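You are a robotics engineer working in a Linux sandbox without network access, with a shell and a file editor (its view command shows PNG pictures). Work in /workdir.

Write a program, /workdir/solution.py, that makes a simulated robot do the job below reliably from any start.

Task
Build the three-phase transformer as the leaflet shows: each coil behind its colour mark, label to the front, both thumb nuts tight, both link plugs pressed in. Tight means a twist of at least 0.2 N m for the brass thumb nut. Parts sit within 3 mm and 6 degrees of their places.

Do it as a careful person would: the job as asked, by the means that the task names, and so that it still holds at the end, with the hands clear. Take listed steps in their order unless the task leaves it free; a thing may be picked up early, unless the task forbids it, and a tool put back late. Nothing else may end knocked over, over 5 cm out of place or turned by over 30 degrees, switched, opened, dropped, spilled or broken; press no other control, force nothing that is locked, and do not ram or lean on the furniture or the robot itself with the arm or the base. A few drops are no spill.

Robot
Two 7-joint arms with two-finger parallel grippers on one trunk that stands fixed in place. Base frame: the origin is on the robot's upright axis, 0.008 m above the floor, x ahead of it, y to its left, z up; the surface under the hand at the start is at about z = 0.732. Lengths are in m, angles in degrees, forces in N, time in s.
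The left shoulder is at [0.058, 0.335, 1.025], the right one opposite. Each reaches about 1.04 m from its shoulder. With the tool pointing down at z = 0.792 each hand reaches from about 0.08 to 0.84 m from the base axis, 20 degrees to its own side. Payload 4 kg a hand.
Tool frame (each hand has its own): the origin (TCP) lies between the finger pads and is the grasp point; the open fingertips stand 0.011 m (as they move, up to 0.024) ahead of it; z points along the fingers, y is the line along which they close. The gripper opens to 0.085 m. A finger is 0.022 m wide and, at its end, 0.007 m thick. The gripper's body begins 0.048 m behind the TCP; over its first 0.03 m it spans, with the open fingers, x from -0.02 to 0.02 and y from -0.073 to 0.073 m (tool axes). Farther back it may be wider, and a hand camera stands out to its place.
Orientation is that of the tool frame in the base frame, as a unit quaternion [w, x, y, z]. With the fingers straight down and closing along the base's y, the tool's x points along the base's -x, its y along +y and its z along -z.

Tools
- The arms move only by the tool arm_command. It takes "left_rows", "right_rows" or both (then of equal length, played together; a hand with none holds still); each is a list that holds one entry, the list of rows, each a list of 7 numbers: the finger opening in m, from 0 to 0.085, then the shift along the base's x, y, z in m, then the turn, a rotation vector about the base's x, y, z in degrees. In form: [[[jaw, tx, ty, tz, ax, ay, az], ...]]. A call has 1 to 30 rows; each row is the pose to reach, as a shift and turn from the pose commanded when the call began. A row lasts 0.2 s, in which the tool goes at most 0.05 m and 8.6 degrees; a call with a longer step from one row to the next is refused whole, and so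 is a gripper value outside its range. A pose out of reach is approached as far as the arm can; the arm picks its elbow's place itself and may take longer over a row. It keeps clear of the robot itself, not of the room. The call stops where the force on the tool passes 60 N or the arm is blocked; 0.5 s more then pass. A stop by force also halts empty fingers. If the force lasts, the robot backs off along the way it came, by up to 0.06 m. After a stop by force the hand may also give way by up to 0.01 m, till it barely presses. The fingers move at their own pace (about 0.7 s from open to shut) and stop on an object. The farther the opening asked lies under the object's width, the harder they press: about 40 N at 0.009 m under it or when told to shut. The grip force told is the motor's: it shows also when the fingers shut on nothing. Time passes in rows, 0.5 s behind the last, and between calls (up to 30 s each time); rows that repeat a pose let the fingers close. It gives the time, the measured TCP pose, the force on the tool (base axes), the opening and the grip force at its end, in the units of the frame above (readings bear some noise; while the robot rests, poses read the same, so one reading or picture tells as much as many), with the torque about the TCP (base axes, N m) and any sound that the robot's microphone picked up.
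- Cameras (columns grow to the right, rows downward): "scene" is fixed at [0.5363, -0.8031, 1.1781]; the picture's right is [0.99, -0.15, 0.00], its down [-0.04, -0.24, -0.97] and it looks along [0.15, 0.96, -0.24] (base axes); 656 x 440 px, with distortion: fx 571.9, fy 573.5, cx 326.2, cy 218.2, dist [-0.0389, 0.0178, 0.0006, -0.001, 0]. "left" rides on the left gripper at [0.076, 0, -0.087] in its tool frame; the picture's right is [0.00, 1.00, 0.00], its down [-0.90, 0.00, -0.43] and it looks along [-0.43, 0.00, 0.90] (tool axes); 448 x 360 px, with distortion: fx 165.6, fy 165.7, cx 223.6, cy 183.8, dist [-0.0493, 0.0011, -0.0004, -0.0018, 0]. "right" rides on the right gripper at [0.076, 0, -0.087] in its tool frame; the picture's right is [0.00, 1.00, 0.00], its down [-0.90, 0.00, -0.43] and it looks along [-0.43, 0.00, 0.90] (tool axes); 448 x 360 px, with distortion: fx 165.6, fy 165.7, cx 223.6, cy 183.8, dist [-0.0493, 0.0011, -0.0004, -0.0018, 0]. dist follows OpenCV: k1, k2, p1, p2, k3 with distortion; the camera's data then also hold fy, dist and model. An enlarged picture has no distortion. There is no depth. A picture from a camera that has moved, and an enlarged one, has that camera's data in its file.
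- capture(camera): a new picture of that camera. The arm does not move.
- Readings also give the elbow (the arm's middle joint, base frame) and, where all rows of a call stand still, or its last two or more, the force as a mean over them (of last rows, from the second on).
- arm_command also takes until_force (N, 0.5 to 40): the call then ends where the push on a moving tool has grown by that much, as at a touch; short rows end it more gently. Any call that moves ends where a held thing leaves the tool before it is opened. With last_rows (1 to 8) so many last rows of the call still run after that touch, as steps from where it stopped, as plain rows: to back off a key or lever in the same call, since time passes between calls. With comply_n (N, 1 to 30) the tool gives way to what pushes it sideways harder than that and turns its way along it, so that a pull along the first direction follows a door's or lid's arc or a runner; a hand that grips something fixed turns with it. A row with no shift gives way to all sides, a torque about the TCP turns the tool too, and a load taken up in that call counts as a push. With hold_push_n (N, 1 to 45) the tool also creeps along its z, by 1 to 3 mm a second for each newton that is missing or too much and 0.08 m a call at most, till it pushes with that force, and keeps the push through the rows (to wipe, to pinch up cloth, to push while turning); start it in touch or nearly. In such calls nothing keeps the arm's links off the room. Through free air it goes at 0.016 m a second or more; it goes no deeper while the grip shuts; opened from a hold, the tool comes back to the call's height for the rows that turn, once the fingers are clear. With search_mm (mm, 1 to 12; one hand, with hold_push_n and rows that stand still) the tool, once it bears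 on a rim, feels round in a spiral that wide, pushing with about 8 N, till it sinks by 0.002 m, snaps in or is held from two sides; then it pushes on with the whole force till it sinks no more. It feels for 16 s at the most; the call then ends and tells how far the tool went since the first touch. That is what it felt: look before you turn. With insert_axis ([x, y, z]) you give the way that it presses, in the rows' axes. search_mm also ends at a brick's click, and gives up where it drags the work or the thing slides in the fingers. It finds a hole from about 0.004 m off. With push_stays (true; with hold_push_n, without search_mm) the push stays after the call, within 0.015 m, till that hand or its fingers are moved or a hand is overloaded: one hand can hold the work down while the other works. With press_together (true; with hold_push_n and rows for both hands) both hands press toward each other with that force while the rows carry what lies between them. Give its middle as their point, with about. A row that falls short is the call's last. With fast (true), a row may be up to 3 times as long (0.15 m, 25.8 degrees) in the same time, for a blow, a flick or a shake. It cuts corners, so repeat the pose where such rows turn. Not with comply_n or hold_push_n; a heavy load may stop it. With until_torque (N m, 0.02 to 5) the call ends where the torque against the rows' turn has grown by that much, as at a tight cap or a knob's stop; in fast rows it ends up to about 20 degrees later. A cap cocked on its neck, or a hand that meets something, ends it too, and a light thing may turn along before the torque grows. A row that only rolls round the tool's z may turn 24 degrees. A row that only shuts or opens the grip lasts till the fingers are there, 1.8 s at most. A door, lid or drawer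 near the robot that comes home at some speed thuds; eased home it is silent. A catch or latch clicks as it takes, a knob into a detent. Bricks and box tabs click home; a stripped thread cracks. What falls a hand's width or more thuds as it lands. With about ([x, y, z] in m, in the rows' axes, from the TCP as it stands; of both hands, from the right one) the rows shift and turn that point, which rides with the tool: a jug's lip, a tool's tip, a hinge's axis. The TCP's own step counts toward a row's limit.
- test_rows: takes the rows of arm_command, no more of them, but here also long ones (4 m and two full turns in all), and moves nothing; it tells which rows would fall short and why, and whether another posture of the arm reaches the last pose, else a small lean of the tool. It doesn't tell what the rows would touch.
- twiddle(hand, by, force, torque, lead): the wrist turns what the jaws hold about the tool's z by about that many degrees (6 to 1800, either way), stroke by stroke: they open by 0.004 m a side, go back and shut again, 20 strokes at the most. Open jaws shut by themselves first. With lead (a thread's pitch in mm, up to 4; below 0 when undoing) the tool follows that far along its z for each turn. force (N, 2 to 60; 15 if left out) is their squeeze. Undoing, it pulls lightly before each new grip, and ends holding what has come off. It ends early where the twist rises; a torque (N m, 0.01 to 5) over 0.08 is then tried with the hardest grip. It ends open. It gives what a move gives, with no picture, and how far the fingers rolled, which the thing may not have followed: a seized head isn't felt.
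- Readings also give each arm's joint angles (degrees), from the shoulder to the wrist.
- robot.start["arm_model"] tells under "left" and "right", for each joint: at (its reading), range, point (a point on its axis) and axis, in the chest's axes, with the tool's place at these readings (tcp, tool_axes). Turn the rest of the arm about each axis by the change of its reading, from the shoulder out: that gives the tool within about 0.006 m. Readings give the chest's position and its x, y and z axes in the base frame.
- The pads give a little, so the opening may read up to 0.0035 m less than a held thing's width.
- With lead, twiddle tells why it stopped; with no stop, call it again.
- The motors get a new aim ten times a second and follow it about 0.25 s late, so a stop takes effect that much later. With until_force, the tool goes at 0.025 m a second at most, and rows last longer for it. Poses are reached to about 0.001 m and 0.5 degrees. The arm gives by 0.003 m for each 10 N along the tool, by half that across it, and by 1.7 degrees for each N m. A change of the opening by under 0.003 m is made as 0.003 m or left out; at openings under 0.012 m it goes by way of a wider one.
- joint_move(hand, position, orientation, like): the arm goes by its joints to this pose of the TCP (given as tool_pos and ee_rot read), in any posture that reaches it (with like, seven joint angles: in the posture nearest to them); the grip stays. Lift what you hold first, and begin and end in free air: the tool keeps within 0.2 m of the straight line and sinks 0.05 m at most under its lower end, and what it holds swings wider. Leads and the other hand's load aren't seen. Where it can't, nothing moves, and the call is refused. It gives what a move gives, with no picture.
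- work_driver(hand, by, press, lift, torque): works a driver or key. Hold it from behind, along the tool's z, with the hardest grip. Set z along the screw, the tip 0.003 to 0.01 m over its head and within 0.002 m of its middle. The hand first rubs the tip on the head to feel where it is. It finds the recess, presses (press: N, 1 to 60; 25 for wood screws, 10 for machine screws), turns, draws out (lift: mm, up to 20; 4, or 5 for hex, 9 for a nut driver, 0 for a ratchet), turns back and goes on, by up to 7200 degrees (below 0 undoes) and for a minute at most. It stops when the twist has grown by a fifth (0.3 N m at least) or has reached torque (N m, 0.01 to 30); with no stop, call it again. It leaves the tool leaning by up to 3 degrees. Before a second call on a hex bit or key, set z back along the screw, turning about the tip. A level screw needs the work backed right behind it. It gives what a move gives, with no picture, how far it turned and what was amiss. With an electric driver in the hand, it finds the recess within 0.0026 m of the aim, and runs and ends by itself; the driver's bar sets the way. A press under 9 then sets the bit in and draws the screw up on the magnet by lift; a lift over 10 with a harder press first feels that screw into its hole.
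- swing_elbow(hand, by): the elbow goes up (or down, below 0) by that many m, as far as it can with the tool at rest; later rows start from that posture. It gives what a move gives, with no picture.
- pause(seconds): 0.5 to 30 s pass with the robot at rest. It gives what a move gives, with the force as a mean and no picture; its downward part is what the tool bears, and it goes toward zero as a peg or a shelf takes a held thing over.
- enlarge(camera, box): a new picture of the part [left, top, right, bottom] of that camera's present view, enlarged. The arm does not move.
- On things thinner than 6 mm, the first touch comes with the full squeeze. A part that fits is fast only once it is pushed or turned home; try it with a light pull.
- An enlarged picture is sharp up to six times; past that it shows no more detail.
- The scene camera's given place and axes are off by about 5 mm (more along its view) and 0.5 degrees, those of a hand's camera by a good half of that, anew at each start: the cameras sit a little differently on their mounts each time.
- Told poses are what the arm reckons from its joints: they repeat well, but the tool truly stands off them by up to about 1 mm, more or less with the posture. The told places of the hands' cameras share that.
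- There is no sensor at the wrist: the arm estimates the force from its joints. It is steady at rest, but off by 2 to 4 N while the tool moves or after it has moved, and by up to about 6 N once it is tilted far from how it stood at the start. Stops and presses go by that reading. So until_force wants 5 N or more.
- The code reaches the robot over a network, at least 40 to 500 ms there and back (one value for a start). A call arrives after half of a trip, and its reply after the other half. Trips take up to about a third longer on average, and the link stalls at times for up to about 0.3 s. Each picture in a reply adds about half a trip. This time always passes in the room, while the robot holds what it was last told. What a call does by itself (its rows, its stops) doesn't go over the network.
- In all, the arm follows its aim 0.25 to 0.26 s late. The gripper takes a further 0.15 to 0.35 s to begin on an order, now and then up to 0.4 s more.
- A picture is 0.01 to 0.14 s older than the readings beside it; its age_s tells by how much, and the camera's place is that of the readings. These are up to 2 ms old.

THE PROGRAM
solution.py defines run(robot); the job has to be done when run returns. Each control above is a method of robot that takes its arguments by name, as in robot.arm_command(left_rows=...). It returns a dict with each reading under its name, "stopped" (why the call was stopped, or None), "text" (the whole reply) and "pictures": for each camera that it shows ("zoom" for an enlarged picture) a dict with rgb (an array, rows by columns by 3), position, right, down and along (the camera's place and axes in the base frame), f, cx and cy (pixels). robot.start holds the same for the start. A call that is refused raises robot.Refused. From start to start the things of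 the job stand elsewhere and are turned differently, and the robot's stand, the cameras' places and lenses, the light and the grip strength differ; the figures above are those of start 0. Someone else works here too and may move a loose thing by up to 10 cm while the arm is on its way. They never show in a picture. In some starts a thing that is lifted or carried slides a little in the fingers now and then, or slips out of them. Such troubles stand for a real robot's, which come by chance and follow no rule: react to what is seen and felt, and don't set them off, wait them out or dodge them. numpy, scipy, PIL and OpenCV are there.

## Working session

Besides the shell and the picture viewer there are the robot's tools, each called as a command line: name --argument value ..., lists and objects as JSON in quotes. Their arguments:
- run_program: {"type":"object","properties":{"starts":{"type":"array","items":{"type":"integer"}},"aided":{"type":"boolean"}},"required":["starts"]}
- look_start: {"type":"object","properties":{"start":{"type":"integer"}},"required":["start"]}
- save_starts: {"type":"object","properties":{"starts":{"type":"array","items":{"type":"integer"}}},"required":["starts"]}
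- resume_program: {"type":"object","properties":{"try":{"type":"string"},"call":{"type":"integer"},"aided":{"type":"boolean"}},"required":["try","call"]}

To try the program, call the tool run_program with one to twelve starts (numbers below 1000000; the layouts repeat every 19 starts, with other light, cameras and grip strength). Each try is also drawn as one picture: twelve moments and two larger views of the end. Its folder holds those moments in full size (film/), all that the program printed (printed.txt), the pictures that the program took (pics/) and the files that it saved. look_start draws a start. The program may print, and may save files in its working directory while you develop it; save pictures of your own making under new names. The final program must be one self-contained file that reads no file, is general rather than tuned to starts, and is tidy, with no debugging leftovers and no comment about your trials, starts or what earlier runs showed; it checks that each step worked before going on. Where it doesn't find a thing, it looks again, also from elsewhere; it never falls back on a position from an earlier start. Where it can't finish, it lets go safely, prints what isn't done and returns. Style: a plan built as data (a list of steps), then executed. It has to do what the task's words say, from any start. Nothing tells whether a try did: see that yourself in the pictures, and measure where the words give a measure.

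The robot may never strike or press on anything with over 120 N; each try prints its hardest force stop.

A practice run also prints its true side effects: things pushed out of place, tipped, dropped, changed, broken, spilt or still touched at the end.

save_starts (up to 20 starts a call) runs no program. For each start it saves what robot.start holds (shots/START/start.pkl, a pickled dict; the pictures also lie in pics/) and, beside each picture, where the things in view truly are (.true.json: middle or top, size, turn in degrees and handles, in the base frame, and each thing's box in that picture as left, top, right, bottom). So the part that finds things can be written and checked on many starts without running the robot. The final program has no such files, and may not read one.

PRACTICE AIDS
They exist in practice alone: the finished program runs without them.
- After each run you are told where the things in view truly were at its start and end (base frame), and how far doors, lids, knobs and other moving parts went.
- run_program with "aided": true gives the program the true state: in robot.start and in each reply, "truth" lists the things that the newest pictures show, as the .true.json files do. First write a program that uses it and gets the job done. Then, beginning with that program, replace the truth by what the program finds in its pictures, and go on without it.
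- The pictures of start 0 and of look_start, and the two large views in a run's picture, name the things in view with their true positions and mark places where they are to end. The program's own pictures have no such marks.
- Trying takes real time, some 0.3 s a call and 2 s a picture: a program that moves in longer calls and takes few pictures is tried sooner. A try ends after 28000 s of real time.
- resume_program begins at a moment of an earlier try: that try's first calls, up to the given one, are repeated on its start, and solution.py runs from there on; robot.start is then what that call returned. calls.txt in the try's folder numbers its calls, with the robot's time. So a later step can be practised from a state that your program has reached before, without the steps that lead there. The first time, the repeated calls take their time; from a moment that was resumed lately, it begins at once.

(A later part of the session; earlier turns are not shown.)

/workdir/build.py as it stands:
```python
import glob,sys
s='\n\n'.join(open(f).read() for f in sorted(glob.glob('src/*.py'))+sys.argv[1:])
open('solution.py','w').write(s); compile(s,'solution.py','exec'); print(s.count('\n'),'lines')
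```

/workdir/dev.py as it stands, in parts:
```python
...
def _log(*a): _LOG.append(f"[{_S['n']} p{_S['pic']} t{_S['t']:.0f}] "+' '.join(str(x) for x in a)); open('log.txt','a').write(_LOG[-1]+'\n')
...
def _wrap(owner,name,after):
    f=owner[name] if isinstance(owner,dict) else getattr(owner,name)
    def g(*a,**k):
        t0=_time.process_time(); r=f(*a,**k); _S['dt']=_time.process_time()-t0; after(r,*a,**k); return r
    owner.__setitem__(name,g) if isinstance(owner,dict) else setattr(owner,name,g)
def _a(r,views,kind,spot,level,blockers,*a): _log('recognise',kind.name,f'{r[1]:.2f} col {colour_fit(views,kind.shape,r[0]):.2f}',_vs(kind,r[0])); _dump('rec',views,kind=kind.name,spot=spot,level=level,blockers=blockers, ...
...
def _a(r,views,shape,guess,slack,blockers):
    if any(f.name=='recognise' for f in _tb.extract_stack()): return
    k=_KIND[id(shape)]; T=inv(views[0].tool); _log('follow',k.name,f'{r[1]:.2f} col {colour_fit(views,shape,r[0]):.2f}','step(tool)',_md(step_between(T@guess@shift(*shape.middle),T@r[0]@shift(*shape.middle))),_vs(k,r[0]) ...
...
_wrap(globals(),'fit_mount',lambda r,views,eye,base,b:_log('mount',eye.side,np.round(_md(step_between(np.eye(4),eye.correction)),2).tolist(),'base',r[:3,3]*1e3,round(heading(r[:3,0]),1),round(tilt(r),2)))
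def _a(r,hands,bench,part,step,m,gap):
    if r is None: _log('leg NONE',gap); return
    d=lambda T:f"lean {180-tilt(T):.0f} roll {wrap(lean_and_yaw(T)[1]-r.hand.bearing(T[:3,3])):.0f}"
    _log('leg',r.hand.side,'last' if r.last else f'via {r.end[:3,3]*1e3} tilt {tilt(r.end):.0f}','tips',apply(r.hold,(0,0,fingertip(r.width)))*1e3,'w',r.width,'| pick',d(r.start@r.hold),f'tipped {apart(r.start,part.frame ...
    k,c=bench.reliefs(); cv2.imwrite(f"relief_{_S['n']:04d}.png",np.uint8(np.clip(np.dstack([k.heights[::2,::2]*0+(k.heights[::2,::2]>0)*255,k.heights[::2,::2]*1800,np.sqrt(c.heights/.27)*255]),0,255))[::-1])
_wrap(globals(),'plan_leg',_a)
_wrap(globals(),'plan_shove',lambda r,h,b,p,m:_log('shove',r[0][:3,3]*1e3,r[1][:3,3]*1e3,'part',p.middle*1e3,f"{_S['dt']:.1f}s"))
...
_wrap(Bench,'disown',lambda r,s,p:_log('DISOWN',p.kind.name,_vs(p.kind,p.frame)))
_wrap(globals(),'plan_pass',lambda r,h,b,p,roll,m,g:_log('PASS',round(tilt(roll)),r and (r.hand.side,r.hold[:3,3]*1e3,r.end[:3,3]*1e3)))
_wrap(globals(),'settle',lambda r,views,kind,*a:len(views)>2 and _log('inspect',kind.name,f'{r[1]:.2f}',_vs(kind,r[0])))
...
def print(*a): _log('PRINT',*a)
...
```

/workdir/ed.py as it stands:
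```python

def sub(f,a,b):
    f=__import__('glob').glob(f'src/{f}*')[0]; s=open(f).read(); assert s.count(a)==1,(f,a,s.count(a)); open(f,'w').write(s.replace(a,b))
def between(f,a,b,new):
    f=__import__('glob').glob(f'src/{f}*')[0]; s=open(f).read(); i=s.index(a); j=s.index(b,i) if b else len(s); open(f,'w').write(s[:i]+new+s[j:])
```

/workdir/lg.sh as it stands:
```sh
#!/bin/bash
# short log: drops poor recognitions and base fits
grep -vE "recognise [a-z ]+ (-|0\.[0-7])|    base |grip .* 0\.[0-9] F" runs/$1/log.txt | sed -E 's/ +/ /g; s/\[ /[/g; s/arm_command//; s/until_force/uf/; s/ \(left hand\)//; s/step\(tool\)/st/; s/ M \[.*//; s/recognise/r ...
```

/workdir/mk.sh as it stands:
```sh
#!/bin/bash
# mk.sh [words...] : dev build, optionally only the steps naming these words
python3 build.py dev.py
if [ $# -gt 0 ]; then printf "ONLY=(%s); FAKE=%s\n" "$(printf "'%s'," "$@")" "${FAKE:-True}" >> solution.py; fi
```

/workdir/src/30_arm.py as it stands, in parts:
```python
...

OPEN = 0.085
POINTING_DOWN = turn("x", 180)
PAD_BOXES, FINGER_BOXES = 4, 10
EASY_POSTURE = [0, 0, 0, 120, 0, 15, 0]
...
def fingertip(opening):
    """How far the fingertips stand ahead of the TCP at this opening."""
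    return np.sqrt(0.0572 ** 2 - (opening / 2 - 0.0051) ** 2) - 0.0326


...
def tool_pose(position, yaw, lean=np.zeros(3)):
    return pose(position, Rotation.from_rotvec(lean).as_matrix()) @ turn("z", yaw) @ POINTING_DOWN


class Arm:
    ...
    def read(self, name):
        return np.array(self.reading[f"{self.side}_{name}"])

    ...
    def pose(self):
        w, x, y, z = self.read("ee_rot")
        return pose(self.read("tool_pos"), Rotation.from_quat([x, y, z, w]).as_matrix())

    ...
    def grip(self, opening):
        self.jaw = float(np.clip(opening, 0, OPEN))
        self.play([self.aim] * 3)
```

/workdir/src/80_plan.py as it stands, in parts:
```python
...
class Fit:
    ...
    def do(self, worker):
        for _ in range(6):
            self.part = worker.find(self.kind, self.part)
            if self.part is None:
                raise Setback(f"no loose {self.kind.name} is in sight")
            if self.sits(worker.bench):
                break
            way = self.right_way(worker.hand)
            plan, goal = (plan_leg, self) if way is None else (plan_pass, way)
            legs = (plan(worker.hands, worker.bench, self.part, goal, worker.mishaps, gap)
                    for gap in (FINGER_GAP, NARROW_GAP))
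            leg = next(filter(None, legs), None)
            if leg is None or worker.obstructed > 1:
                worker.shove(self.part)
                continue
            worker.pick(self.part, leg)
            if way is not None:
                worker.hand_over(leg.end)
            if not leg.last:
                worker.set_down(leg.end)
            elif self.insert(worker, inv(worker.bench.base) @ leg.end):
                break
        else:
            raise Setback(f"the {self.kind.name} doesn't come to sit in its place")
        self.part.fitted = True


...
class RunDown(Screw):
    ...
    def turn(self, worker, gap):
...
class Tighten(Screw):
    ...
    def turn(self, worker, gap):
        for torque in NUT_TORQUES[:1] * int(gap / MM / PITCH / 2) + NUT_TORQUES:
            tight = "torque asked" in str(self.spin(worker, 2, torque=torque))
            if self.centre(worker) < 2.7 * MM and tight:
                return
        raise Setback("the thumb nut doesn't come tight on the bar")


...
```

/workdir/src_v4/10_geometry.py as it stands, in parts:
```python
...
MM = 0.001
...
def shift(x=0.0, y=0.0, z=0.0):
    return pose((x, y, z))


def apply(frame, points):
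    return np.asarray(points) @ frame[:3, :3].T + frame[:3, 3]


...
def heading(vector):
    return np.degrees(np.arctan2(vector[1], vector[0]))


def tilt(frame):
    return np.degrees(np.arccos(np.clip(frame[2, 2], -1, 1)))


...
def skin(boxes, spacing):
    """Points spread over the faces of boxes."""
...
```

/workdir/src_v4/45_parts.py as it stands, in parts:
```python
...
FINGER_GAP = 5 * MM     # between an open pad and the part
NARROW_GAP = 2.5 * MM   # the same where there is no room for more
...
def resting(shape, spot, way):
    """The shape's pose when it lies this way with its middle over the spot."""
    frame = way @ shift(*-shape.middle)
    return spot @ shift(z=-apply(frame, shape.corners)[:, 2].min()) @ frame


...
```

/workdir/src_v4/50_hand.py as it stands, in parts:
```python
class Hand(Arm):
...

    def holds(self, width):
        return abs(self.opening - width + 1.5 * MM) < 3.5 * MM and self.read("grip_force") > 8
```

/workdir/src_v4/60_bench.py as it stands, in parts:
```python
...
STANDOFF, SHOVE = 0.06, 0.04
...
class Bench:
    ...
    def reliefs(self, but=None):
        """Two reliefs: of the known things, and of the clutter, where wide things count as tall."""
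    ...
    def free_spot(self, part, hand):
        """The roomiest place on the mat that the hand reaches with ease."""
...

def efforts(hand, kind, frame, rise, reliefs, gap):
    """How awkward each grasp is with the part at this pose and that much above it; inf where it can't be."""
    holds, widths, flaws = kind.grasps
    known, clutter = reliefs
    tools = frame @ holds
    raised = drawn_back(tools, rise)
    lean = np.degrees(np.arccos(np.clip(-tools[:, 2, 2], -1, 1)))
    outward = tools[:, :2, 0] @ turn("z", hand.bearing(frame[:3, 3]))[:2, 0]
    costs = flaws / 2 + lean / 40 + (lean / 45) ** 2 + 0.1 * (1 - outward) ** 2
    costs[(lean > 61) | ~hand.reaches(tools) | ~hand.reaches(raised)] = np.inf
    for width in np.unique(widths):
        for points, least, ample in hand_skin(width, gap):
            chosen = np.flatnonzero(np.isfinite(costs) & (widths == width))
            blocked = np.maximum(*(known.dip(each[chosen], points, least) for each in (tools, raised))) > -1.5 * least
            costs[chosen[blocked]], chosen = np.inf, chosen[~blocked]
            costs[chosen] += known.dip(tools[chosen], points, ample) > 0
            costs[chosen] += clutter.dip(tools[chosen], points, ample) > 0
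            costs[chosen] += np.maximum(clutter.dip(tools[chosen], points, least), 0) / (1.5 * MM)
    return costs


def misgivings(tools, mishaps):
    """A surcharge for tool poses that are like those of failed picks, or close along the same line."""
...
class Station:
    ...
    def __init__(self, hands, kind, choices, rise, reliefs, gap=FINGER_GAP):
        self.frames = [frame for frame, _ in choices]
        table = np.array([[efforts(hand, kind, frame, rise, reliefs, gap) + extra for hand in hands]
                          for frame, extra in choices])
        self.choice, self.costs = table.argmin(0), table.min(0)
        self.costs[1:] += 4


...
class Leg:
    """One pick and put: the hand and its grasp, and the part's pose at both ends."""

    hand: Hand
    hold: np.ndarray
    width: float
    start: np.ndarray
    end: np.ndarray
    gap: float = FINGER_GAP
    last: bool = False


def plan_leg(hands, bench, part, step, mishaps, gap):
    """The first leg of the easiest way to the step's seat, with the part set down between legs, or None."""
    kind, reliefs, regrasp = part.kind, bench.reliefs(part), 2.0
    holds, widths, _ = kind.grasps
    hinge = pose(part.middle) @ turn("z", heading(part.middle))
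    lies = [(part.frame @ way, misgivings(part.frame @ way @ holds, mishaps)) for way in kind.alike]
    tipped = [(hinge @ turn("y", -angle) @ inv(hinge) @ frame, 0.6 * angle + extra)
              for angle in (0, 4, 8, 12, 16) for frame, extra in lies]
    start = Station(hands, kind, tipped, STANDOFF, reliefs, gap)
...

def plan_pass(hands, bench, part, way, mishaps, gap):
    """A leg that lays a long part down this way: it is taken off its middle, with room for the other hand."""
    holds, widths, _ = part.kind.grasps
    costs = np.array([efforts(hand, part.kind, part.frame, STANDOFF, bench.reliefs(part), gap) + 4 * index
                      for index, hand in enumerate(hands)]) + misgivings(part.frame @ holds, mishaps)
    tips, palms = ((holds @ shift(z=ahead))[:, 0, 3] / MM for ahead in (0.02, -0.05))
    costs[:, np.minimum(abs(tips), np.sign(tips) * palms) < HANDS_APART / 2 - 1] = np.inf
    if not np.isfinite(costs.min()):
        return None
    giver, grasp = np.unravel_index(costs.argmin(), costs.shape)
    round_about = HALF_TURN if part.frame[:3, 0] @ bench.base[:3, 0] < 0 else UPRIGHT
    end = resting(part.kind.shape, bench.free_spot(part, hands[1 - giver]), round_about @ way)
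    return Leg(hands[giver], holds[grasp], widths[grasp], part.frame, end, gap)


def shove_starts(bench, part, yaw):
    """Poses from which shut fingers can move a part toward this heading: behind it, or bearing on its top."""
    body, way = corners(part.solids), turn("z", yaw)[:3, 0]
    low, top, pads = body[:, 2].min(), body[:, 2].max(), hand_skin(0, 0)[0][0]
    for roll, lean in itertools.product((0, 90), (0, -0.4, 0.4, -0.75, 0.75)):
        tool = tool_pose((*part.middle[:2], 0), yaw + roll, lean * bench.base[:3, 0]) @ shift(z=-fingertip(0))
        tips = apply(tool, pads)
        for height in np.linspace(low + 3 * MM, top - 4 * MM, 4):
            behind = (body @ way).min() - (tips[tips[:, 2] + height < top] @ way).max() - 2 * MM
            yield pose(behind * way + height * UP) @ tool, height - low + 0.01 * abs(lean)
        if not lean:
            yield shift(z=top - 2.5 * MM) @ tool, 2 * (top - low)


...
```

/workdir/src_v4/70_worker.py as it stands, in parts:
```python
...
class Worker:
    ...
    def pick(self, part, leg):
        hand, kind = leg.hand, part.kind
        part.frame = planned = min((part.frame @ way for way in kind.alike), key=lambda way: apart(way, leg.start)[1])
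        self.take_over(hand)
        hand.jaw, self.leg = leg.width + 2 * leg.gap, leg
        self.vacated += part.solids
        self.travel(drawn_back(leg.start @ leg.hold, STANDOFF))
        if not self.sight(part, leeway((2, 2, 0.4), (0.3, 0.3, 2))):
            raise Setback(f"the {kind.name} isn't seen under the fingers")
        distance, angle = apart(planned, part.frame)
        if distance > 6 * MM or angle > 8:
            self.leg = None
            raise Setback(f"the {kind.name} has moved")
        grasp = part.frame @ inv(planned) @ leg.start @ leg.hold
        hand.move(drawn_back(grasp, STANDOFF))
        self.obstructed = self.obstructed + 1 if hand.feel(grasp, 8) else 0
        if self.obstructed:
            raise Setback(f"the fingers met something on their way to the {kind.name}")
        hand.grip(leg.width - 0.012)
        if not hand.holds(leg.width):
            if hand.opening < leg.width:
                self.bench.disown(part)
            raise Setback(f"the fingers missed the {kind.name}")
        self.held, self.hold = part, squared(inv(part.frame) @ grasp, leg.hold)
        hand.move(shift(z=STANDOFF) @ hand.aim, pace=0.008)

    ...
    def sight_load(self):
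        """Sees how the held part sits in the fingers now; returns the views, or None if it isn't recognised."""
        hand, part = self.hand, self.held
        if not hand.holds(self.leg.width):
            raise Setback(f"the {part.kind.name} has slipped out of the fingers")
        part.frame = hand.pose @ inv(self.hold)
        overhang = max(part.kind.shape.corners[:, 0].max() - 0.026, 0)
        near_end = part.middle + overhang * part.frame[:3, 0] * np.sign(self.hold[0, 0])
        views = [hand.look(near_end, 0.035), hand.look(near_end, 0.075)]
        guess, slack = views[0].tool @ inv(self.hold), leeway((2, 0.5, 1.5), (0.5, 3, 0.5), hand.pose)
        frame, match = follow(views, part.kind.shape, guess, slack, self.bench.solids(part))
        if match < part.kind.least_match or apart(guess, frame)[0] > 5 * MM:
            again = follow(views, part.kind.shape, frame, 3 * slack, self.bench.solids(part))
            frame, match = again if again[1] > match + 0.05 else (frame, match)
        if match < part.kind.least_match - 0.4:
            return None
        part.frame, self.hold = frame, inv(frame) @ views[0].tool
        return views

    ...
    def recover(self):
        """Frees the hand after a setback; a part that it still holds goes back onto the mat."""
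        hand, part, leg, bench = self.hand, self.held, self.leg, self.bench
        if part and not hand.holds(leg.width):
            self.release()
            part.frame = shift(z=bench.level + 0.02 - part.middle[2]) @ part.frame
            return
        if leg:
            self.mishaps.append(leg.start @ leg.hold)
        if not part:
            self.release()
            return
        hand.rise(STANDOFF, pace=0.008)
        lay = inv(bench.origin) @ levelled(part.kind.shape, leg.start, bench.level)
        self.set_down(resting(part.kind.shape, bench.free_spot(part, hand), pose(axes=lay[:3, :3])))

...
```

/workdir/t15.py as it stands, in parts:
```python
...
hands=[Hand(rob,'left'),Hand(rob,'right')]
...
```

```bash
cd /workdir && python3 - <<'EOF'
from ed import *
sub('60','''def efforts(hand, kind, frame, rise, reliefs, gap):''','''def efforts(hand, grasps, frame, rise, reliefs, gap):''')
sub('60','''    holds, widths, flaws = kind.grasps
    known, clutter = reliefs''','''    holds, widths, flaws = grasps
    known, clutter = reliefs''')
sub('60','efforts(hand, kind, frame, rise, reliefs, gap) + extra','efforts(hand, kind.grasps, frame, rise, reliefs, gap) + extra')
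sub('60','efforts(hand, part.kind, part.frame,','efforts(hand, part.kind.grasps, part.frame,')
sub('60','''    last: bool = False

''','''    last: bool = False
    give: float = PAD_GIVE      # how far under the width the fingers may close on the part

''')
sub('60','def plan_leg(hands, bench, part, step, mishaps, gap):','def plan_leg(step, hands, bench, part, mishaps, gap):')
sub('60','def plan_pass(hands, bench, part, way, mishaps, gap):','def plan_pass(way, hands, bench, part, mishaps, gap):')
sub('60','''def shove_starts(''','''def pinches(part):
    """Grasps from above on whatever sides or corners of a part come between the pads."""
    body = skin(part.solids, 3 * MM)
    low, top = body[:, 2].min(), body[:, 2].max()
    for yaw, lean, aside, height in itertools.product(range(0, 360, 10), range(-30, 31, 15), range(-8, 9, 4),
                                                      np.linspace(low + 3 * MM, top - 5 * MM, 3)):
        tips = tool_pose((*body.mean(0)[:2], height), yaw) @ shift(aside * MM) @ turn("y", lean)
        x, y, _ = apply(inv(tips), body).T
        span = y[abs(x) < 13 * MM]
        width = round(np.ptp(span), 3)
        tool = tips @ shift(0, (span.min() + span.max()) / 2, -fingertip(width))
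        yield inv(part.frame) @ tool, width, abs(aside) / 3 + (height - low) / (3 * MM)


def plan_pinch(hands, bench, part, mishaps, gap):
    """A leg that takes a small part out of a tight spot and lays it on the mat, or None."""
    if part.kind.shape.radius > 0.03:
        return None
    holds, widths, _ = grasps = [np.array(column) for column in zip(*pinches(part))]
    for hand in hands:
        costs = efforts(hand, grasps, part.frame, STANDOFF, bench.reliefs(part), gap)
        best = (costs + misgivings(part.frame @ holds, mishaps)).argmin()
        if np.isfinite(costs[best]):
            end = resting(part.kind.shape, pose(bench.free_spot(part, hand)[:3, 3]), pose(axes=part.frame[:3, :3]))
            return Leg(hand, holds[best], widths[best], part.frame, end, gap, give=widths[best] - 9 * MM)
    return None


def shove_starts(''')
sub('50','''    def holds(self, width):
        return abs(self.opening - width + 1.5 * MM) < 3.5 * MM and self.read("grip_force") > 8''','''    def holds(self, width, give=PAD_GIVE):
        return -give < self.opening - width < 2 * MM and self.read("grip_force") > 8''')
sub('30','''OPEN = 0.085
''','''OPEN = 0.085
PAD_GIVE = 5 * MM
''')
sub('70','''        hand.grip(leg.width - 0.012)
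        if not hand.holds(leg.width):''','''        hand.grip(leg.width - leg.give - 7 * MM)
        if not hand.holds(leg.width, leg.give):''')
sub('70','if not hand.holds(self.leg.width):','if not hand.holds(self.leg.width, self.leg.give):')
sub('70','if part and not hand.holds(leg.width):','if part and not hand.holds(leg.width, leg.give):')
sub('80','''            plan, goal = (plan_leg, self) if way is None else (plan_pass, way)
            legs = (plan(worker.hands, worker.bench, self.part, goal, worker.mishaps, gap)
                    for gap in (FINGER_GAP, NARROW_GAP))
''','''            usual = functools.partial(plan_leg, self) if way is None else functools.partial(plan_pass, way)
            legs = (plan(worker.hands, worker.bench, self.part, worker.mishaps, gap)
                    for plan in (usual, plan_pinch) for gap in (FINGER_GAP, NARROW_GAP))
''')
s=open('dev.py').read()
s=s.replace("def _a(r,hands,bench,part,step,m,gap):","def _a(r,step,hands,bench,part,m,gap):")
s=s.replace("_wrap(globals(),'plan_leg',_a)","_wrap(globals(),'plan_leg',_a); _wrap(globals(),'plan_pinch',lambda r,*a,f=_a:(_log('PINCH'),f(r,None,*a)))")
s=s.replace("lambda r,h,b,p,roll,m,g:","lambda r,roll,h,b,p,m,g:")
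open('dev.py','w').write(s)
EOF
cat t15.py; grep -n "radius" src/20_shapes.py | head -5
```

```text
from off import *
import types,time,collections
st=pickle.load(open('shots/1/start.pkl','rb')); rob=types.SimpleNamespace(start=st)
hands=[Hand(rob,'left'),Hand(rob,'right')]
def bench_at(x,y,yaw,upto):
    b=Bench.__new__(Bench); b.base=pose((x,y,.74))@turn('z',yaw); b.level=.74; b.parts=[]
    b.chart=Chart(b.base,(-0.64, 0.5), (-0.4, 0.44)); b.origin=pose(b.chart.points[0,0],b.base[:3,:3]); b.clutter=np.zeros(b.chart.points.shape[:2],np.float32)
    fits=[s for s in make_plan() if isinstance(s,Fit)]
    for s in fits[:upto]: b.parts.append(Part(s.kind,b.base@s.seat@shift(z=-.006*(s.kind is THUMB_NUT)),True))
    return b,fits[upto]
def cases(upto,n,ways,seed=0):
    rng=np.random.default_rng(seed)
    while n:
        b,step=bench_at(*[(.552,.246,-87),(.70,.37,-78),(.68,.075,-104)][n%3],upto); K=step.kind
        x,y,yaw,w=rng.uniform(-105,105),rng.uniform(-70,-10),rng.uniform(0,360),rng.integers(len(ways))
        p=Part(K,resting(K.shape,b.base@shift(x*MM,y*MM,14*MM),turn('z',yaw)@ways[w]))
        if clearance(skin(p.solids,.003)+1e-4*UP,b.solids()).min()<0: continue
        b.parts.append(p); n-=1
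        yield b,step,p,(round(x),round(y),round(yaw),int(w))
if __name__=='__main__':
  for upto,ways,n in ((8,ON_FACE*2+ON_END,80),(6,[UPRIGHT,UPSIDE_DOWN],16)):
    c=collections.Counter(); bad=[]; t=0
    for b,step,p,d in cases(upto,n,ways):
        R=b.reliefs(p)
        g=next((g for g in (FINGER_GAP,NARROW_GAP) if any(np.isfinite(efforts(hands[0],p.kind,p.frame@w,STANDOFF,R,g)).any() for w in p.kind.alike)),None)
        if g: c[g]+=1; continue
        t0=time.time()
        try: r=plan_shove(hands[0],b,p,[]); c['shove']+=1; L=inv(b.base); print(d,'way',round(heading((L@r[1]-L@r[0])[:3,3])),'len',round(apart(*r)[0]*1e3),'lean',round(180-tilt(r[0])),'tip z',round(apply(L@r[0],(0,0,fingertip(0)))[2]*1e3),end=' | ')
        except Setback: c['none']+=1; bad.append(d)
        t=time.time()-t0
    print('\n',step.text,dict(c),bad,round(t,1))
36:def circle(x, y, z, radius, count=24):
39:    return np.c_[np.c_[x + radius * cos, y + radius * sin, z + 0 * cos] * MM, -sin, cos, 0 * cos]
42:def disc(radius, heights):
44:    strip = [box((-0.97 * radius, 0.97 * radius), (-0.26 * radius, 0.26 * radius), heights)]
70:        self.radius = norm(self.corners - self.middle, axis=1).max()
```

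```bash
cd /workdir && cat off.py | head -8; python3 - <<'EOF'
s=open('t15.py').read()
s=s.replace("efforts(hands[0],p.kind,","efforts(hands[0],p.kind.grasps,")
s=s.replace("        t0=time.time()\n","""        t0=time.time()
        r=next(filter(None,(plan_pinch(hands,b,p,[],g) for g in (FINGER_GAP,NARROW_GAP))),None)
        if r: c['pinch',r.gap]+=1; T=inv(b.base)@r.start@r.hold; print(d,'PINCH',r.hand.side,r.width,'yaw',round(heading(T[:3,1])),'lean',round(180-tilt(T)),'tip z',round(apply(T,(0,0,fingertip(r.width)))[2]*1e3),round(time.time()-t0,1)); continue
""")
open('t15.py','w').write(s)
EOF
./mk.sh 'right link plug' holder; python3 t15.py
```

```text
import glob,pickle,time
exec(''.join(open(f).read()+'\n\n' for f in sorted(glob.glob('src/[0-8]*.py'))))
from PIL import Image
np.set_printoptions(precision=2,suppress=True,linewidth=200)
class E0: pass
def load(f):
    D=pickle.load(open(f,'rb')); e=E0(); e.correction=np.eye(4); e.balance=None
    ms=[inv(d['tool'])@camera_pose(d['pic']) for d in D]; st=np.array([step_between(ms[0],m) for m in ms]); e.mount=nudged(ms[0],st.mean(0)); e.sd=st.std(0)
2173 lines
(-79, -30, 233, 1) PINCH left 0.037 yaw -32 lean 30 tip z 22 0.5
(-77, -27, 189, 2) PINCH left 0.04 yaw -23 lean 15 tip z 22 0.4
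(-1, -38, 283, 4) PINCH left 0.032 yaw -42 lean 15 tip z 40 0.9
(-81, -26, 334, 5) PINCH left 0.036 yaw -16 lean 30 tip z 28 0.4
(-47, -28, 340, 4) PINCH left 0.034 yaw 8 lean 15 tip z 40 0.4
(22, -31, 329, 5) PINCH left 0.034 yaw -3 lean 15 tip z 29 0.4
(61, -22, 116, 3) PINCH left 0.043 yaw -6 lean 15 tip z 19 0.4
(76, -28, 106, 2) PINCH left 0.042 yaw -12 lean 30 tip z 22 0.4
(56, -36, 34, 1) PINCH left 0.037 yaw -3 lean 15 tip z 19 0.4
(39, -21, 323, 5) PINCH left 0.032 yaw -2 lean 15 tip z 28 0.4
(68, -38, 293, 3) PINCH left 0.043 yaw 167 lean 15 tip z 20 0.3
(-102, -27, 258, 3) PINCH left 0.035 yaw -12 lean 30 tip z 22 0.3
(-57, -28, 250, 1) way 48 len 15 lean 23 tip z 21 | (72, -41, 171, 3) PINCH left 0.038 yaw 37 lean 15 tip z 20 0.4
(-63, -32, 284, 1) way 18 len 25 lean 23 tip z 23 | (67, -46, 106, 1) PINCH left 0.041 yaw 37 lean 15 tip z 20 0.4
(91, -44, 278, 1) PINCH left 0.042 yaw 37 lean 15 tip z 20 0.4
(-46, -26, 205, 5) PINCH left 0.035 yaw 4 lean 15 tip z 40 0.3
(-56, -31, 95, 1) way 18 len 25 lean 23 tip z 23 | (-48, -30, 205, 5) PINCH left 0.034 yaw -3 lean 15 tip z 40 0.4
(-58, -53, 334, 5) PINCH left 0.035 yaw -42 lean 15 tip z 28 0.4
(83, -42, 272, 2) PINCH left 0.042 yaw 28 lean 15 tip z 22 0.4

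 press the right link plug in {0.005: 51, ('pinch', 0.005): 18, ('pinch', 0.0025): 1, 0.0025: 6, 'shove': 3, 'none': 1} [(20, -27, 53, 3)] 1.4

 put the right thumb nut on its stud {0.005: 14, 0.0025: 2} [] 0
```

resume_program --try "041_start12" --call 205 --aided true

```text
start 12: the program ran to its end; ended at 761 s after 180 calls; force stops 0; side effects: none; picture: runs/042_start12/film.png
truly, at the start (base frame, m): yellow coil middle [0.631, 0.465, 0.758], turned -72.0 degrees; green coil middle [0.769, 0.428, 0.758], turned -27.0 degrees; red coil middle [0.513, 0.473, 0.758], turned -71.0 degrees; iron yoke middle [0.605, 0.586, 0.744], turned -146.0 degrees; clamp bar middle [0.819, 0.225, 0.739], turned -63.0 degrees; brass thumb nut middle [0.701, 0.106, 0.74], turned -86.0 degrees; link plug middle [0.6, 0.112, 0.758], turned -83.0 degrees; brass thumb nut middle [0.765, 0.075, 0.74], turned 153.0 degrees; link plug middle [0.649, 0.118, 0.758], turned -83.0 degrees; transformer base middle [0.628, 0.302, 0.799], turned -83.0 degrees
truly, at the end (base frame, m): yellow coil middle [0.631, 0.465, 0.758], turned -72.0 degrees; green coil middle [0.769, 0.428, 0.758], turned -27.0 degrees; red coil middle [0.513, 0.473, 0.758], turned -71.0 degrees; iron yoke middle [0.605, 0.586, 0.744], turned -146.0 degrees; clamp bar middle [0.819, 0.225, 0.739], turned -63.0 degrees; brass thumb nut middle [0.701, 0.106, 0.74], turned -86.0 degrees; link plug middle [0.581, 0.269, 0.769], turned 97.0 degrees; brass thumb nut middle [0.765, 0.075, 0.74], turned 153.0 degrees; link plug middle [0.575, 0.323, 0.769], turned -83.0 degrees; green practice plug middle [0.147, 0.713, 0.738], turned 7.0 degrees; transformer base middle [0.628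, 0.302, 0.799], turned -83.0 degrees
[177 p53 t761] PRINT The transformer is built. | setbacks 0 real 268
```

```bash
cd /workdir && ./lg.sh 042_start12 170 | grep -v "rec plug" | tail -32; echo; for d in runs/*; do [ -f $d/log.txt ] || continue; if grep -q "===== put the yellow" $d/log.txt && grep -q "===== press the right" $d/log.txt && ! grep -q "TEST" $d/log.txt; then echo -n "$(basename $d | sed s/start//):"; grep "PRINT Could not" $d/log.txt | grep -E "left the tool|slipped out" | sed -E 's/.*Could not [a-z]+ the ([a-z]+ [a-z]+).*/\1/' | tr '\n' ',' ; echo -n " "; fi; done
```

```text
[118 p38 t620] inspect plug 1.81 err [1. 0.2 0.1] dyaw 0 tilt 96/96
[118 p38 t620] sits False [9.2 7.2 6.1 27.2 -116. -103.5]
[118 p38 t620] leg NONE 0.005
[118 p38 t620] leg NONE 0.0025
[118 p38 t620] PINCH
[118 p38 t620] leg NONE 0.005
[118 p38 t620] PINCH
[118 p38 t620] leg left via [412.9 223.2 742.2] tilt 96 tips [0. -1.1 22.4] w 0.037 | pick lean 15 roll 17 tipped 0 | put lean 15 roll 25 0.4s
[121 p39 t630] fol plug 1.82 col 0.94 st [-0.1 0.3 0.1 0. -0.1 0. ] err [1. -0.1 0. ] dyaw 0 tilt 96/96
[124 p39 t638] grip 2.0 -> 38.3 42.4 F [0.4 0.3 0.1]
[129 p41 t646] fol plug 1.71 col 0.89 st [0. 0.2 0. -0.6 -0.1 0.2] err [0.9 -0.8 -0.5] dyaw 0 tilt 96/96
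[131 p41 t652]  {'uf': 6} | stop: row 12: TOUCH | [425.2 235.4 760.9] F [0.8, 1.2, -0.1]
[145 p45 t678] fol plug 1.71 col 0.94 st [-0. -0. 0.2 -0. -0. 0. ] err [1. -0.6 0.1] dyaw -180 tilt 90/90
[145 p45 t678] inspect plug 1.71 err [1. -0.6 0.1] dyaw -180 tilt 90/90
[145 p45 t678] leg left last tips [-0. 3.5 19.5] w 0.031 | pick lean 45 roll -133 tipped 180 | put lean 45 roll -165 6.4s
[149 p46 t695] fol plug 1.83 col 0.99 st [0.4 0.3 0.3 0.3 1. 0.4] err [0.4 -0.6 0.2] dyaw 0 tilt 91/90
[152 p46 t703] grip 19.0 -> 30.7 43.0 F [0.3 1.6 0.7]
[157 p48 t711] fol plug 1.62 col 0.76 st [0.9 0.1 -0.2 -0.5 -1.1 -0.2] err [-0.6 -0.2 0.1] dyaw -1 tilt 1/1
[159 p49 t716]  {'uf': 15} | stop: None | [562.2 266.8 802.4] F [1.8, 0.5, -0.1]
[161 p51 t716] fol plug 1.64 col 0.80 st [-0.2 0. 0.1 -0.4 0.1 -0.1] err [-0.5 -1.1 -0.5] dyaw 0 tilt 0/0
[163 p52 t719]  {'uf': 15} | stop: None | [562.5 266.4 802.9] F [1.2, 0.0, -0.9]
[164 p52 t721]  {'uf': 7} | stop: row 5: TOUCH | [561.7 266.6 796.7] F [1.2, 0.8, 0.8]
[164 p52 t721] sink 7 gap 8.7 [1.2 0.8 0.8]
[165 p52 t738]  {'hold_push_n': 9, 'search_mm': 3, 'insert_axis': [0, 0, -1]} | stop: row 2: it sank and bears again, or is held from two sides | {'the left tool went sin
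[166 p52 t740]  {'uf': 15} | stop: row 4: TOUCH | [561.6 266.7 792.3] F [2.0, -0.1, -0.9]
[166 p52 t740] sink 15 gap 4.3 [2. -0.1 -0.9]
[169 p52 t746]  {} | stop: None | {'heard': 'snap'} [561.3 266.6 786.8] F [-3.7, -1.6, 24.2]
[170 p52 t747] PRESS grip 12(4,0.1)>4.2 22(5,0.4)>3.9 25(6,0.3)>-1.2* 2(2,0.1)>-1.0
[173 p53 t751] fol plug 1.83 col 0.93 st [-0.3 -0.1 -0.8 0.2 0.6 0.2] err [-0.1 -0.5 -0.3] dyaw -0 tilt 0/0
[173 p53 t751] sits True [0.5 -0.9 0.5 0.5 0.4 -180. ]
[173 p53 t751] ===== take the hands clear
[177 p53 t761] PRINT The transformer is built.

016_10:green coil,green coil,green coil,right thumb,left link, 016_11: 016_16:green coil, 019_0: 019_10: 019_12: 019_14: 019_15: 019_17:green coil, 019_3: 019_5: 019_7:green coil, 019_8: 024_201: 024_202: 024_203: 024_204: 024_205: 024_206: 024_207: 024_208: 024_209:yoke on,left thumb, 024_210:red coil, 024_211: 034_304: 034_305: 034_306: 034_309: 034_311: 034_314: 034_315: 034_318: 034_319: 034_321: 034_322: 
```

```bash
cd /workdir && python3 - <<'EOF'
from ed import *
sub('60','range(0, 360, 10), range(-30, 31, 15), range(-8, 9, 4),','range(0, 360, 6), range(-32, 33, 8), range(-8, 9, 4),')
s=open('t15.py').read()
s=s.replace("print(d,'PINCH',","0 and print(d,'PINCH',").replace("ON_END,80)","ON_END,160)")
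s=s.replace("; continue\n        try","; tp=time.time()-t0; continue\n        try").replace("bad,round(t,1))","bad,round(t,1),tp)")
open('t15.py','w').write(s)
EOF
python3 t15.py; ./mk.sh
```

```text
(-57, -28, 250, 1) way 57 len 15 lean 23 tip z 21 | (-63, -32, 284, 1) way 27 len 15 lean 23 tip z 21 | (-56, -31, 95, 1) way 27 len 15 lean 23 tip z 21 | (-64, -29, 273, 3) way 12 len 25 lean 23 tip z 19 | 
 press the right link plug in {0.005: 91, ('pinch', 0.005): 42, 0.0025: 15, 'shove': 4, ('pinch', 0.0025): 7, 'none': 1} [(-10, -22, 300, 2)] 2.5 1.040858507156372

 put the right thumb nut on its stud {0.005: 14, 0.0025: 2} [] 0 1.040858507156372
2173 lines
```

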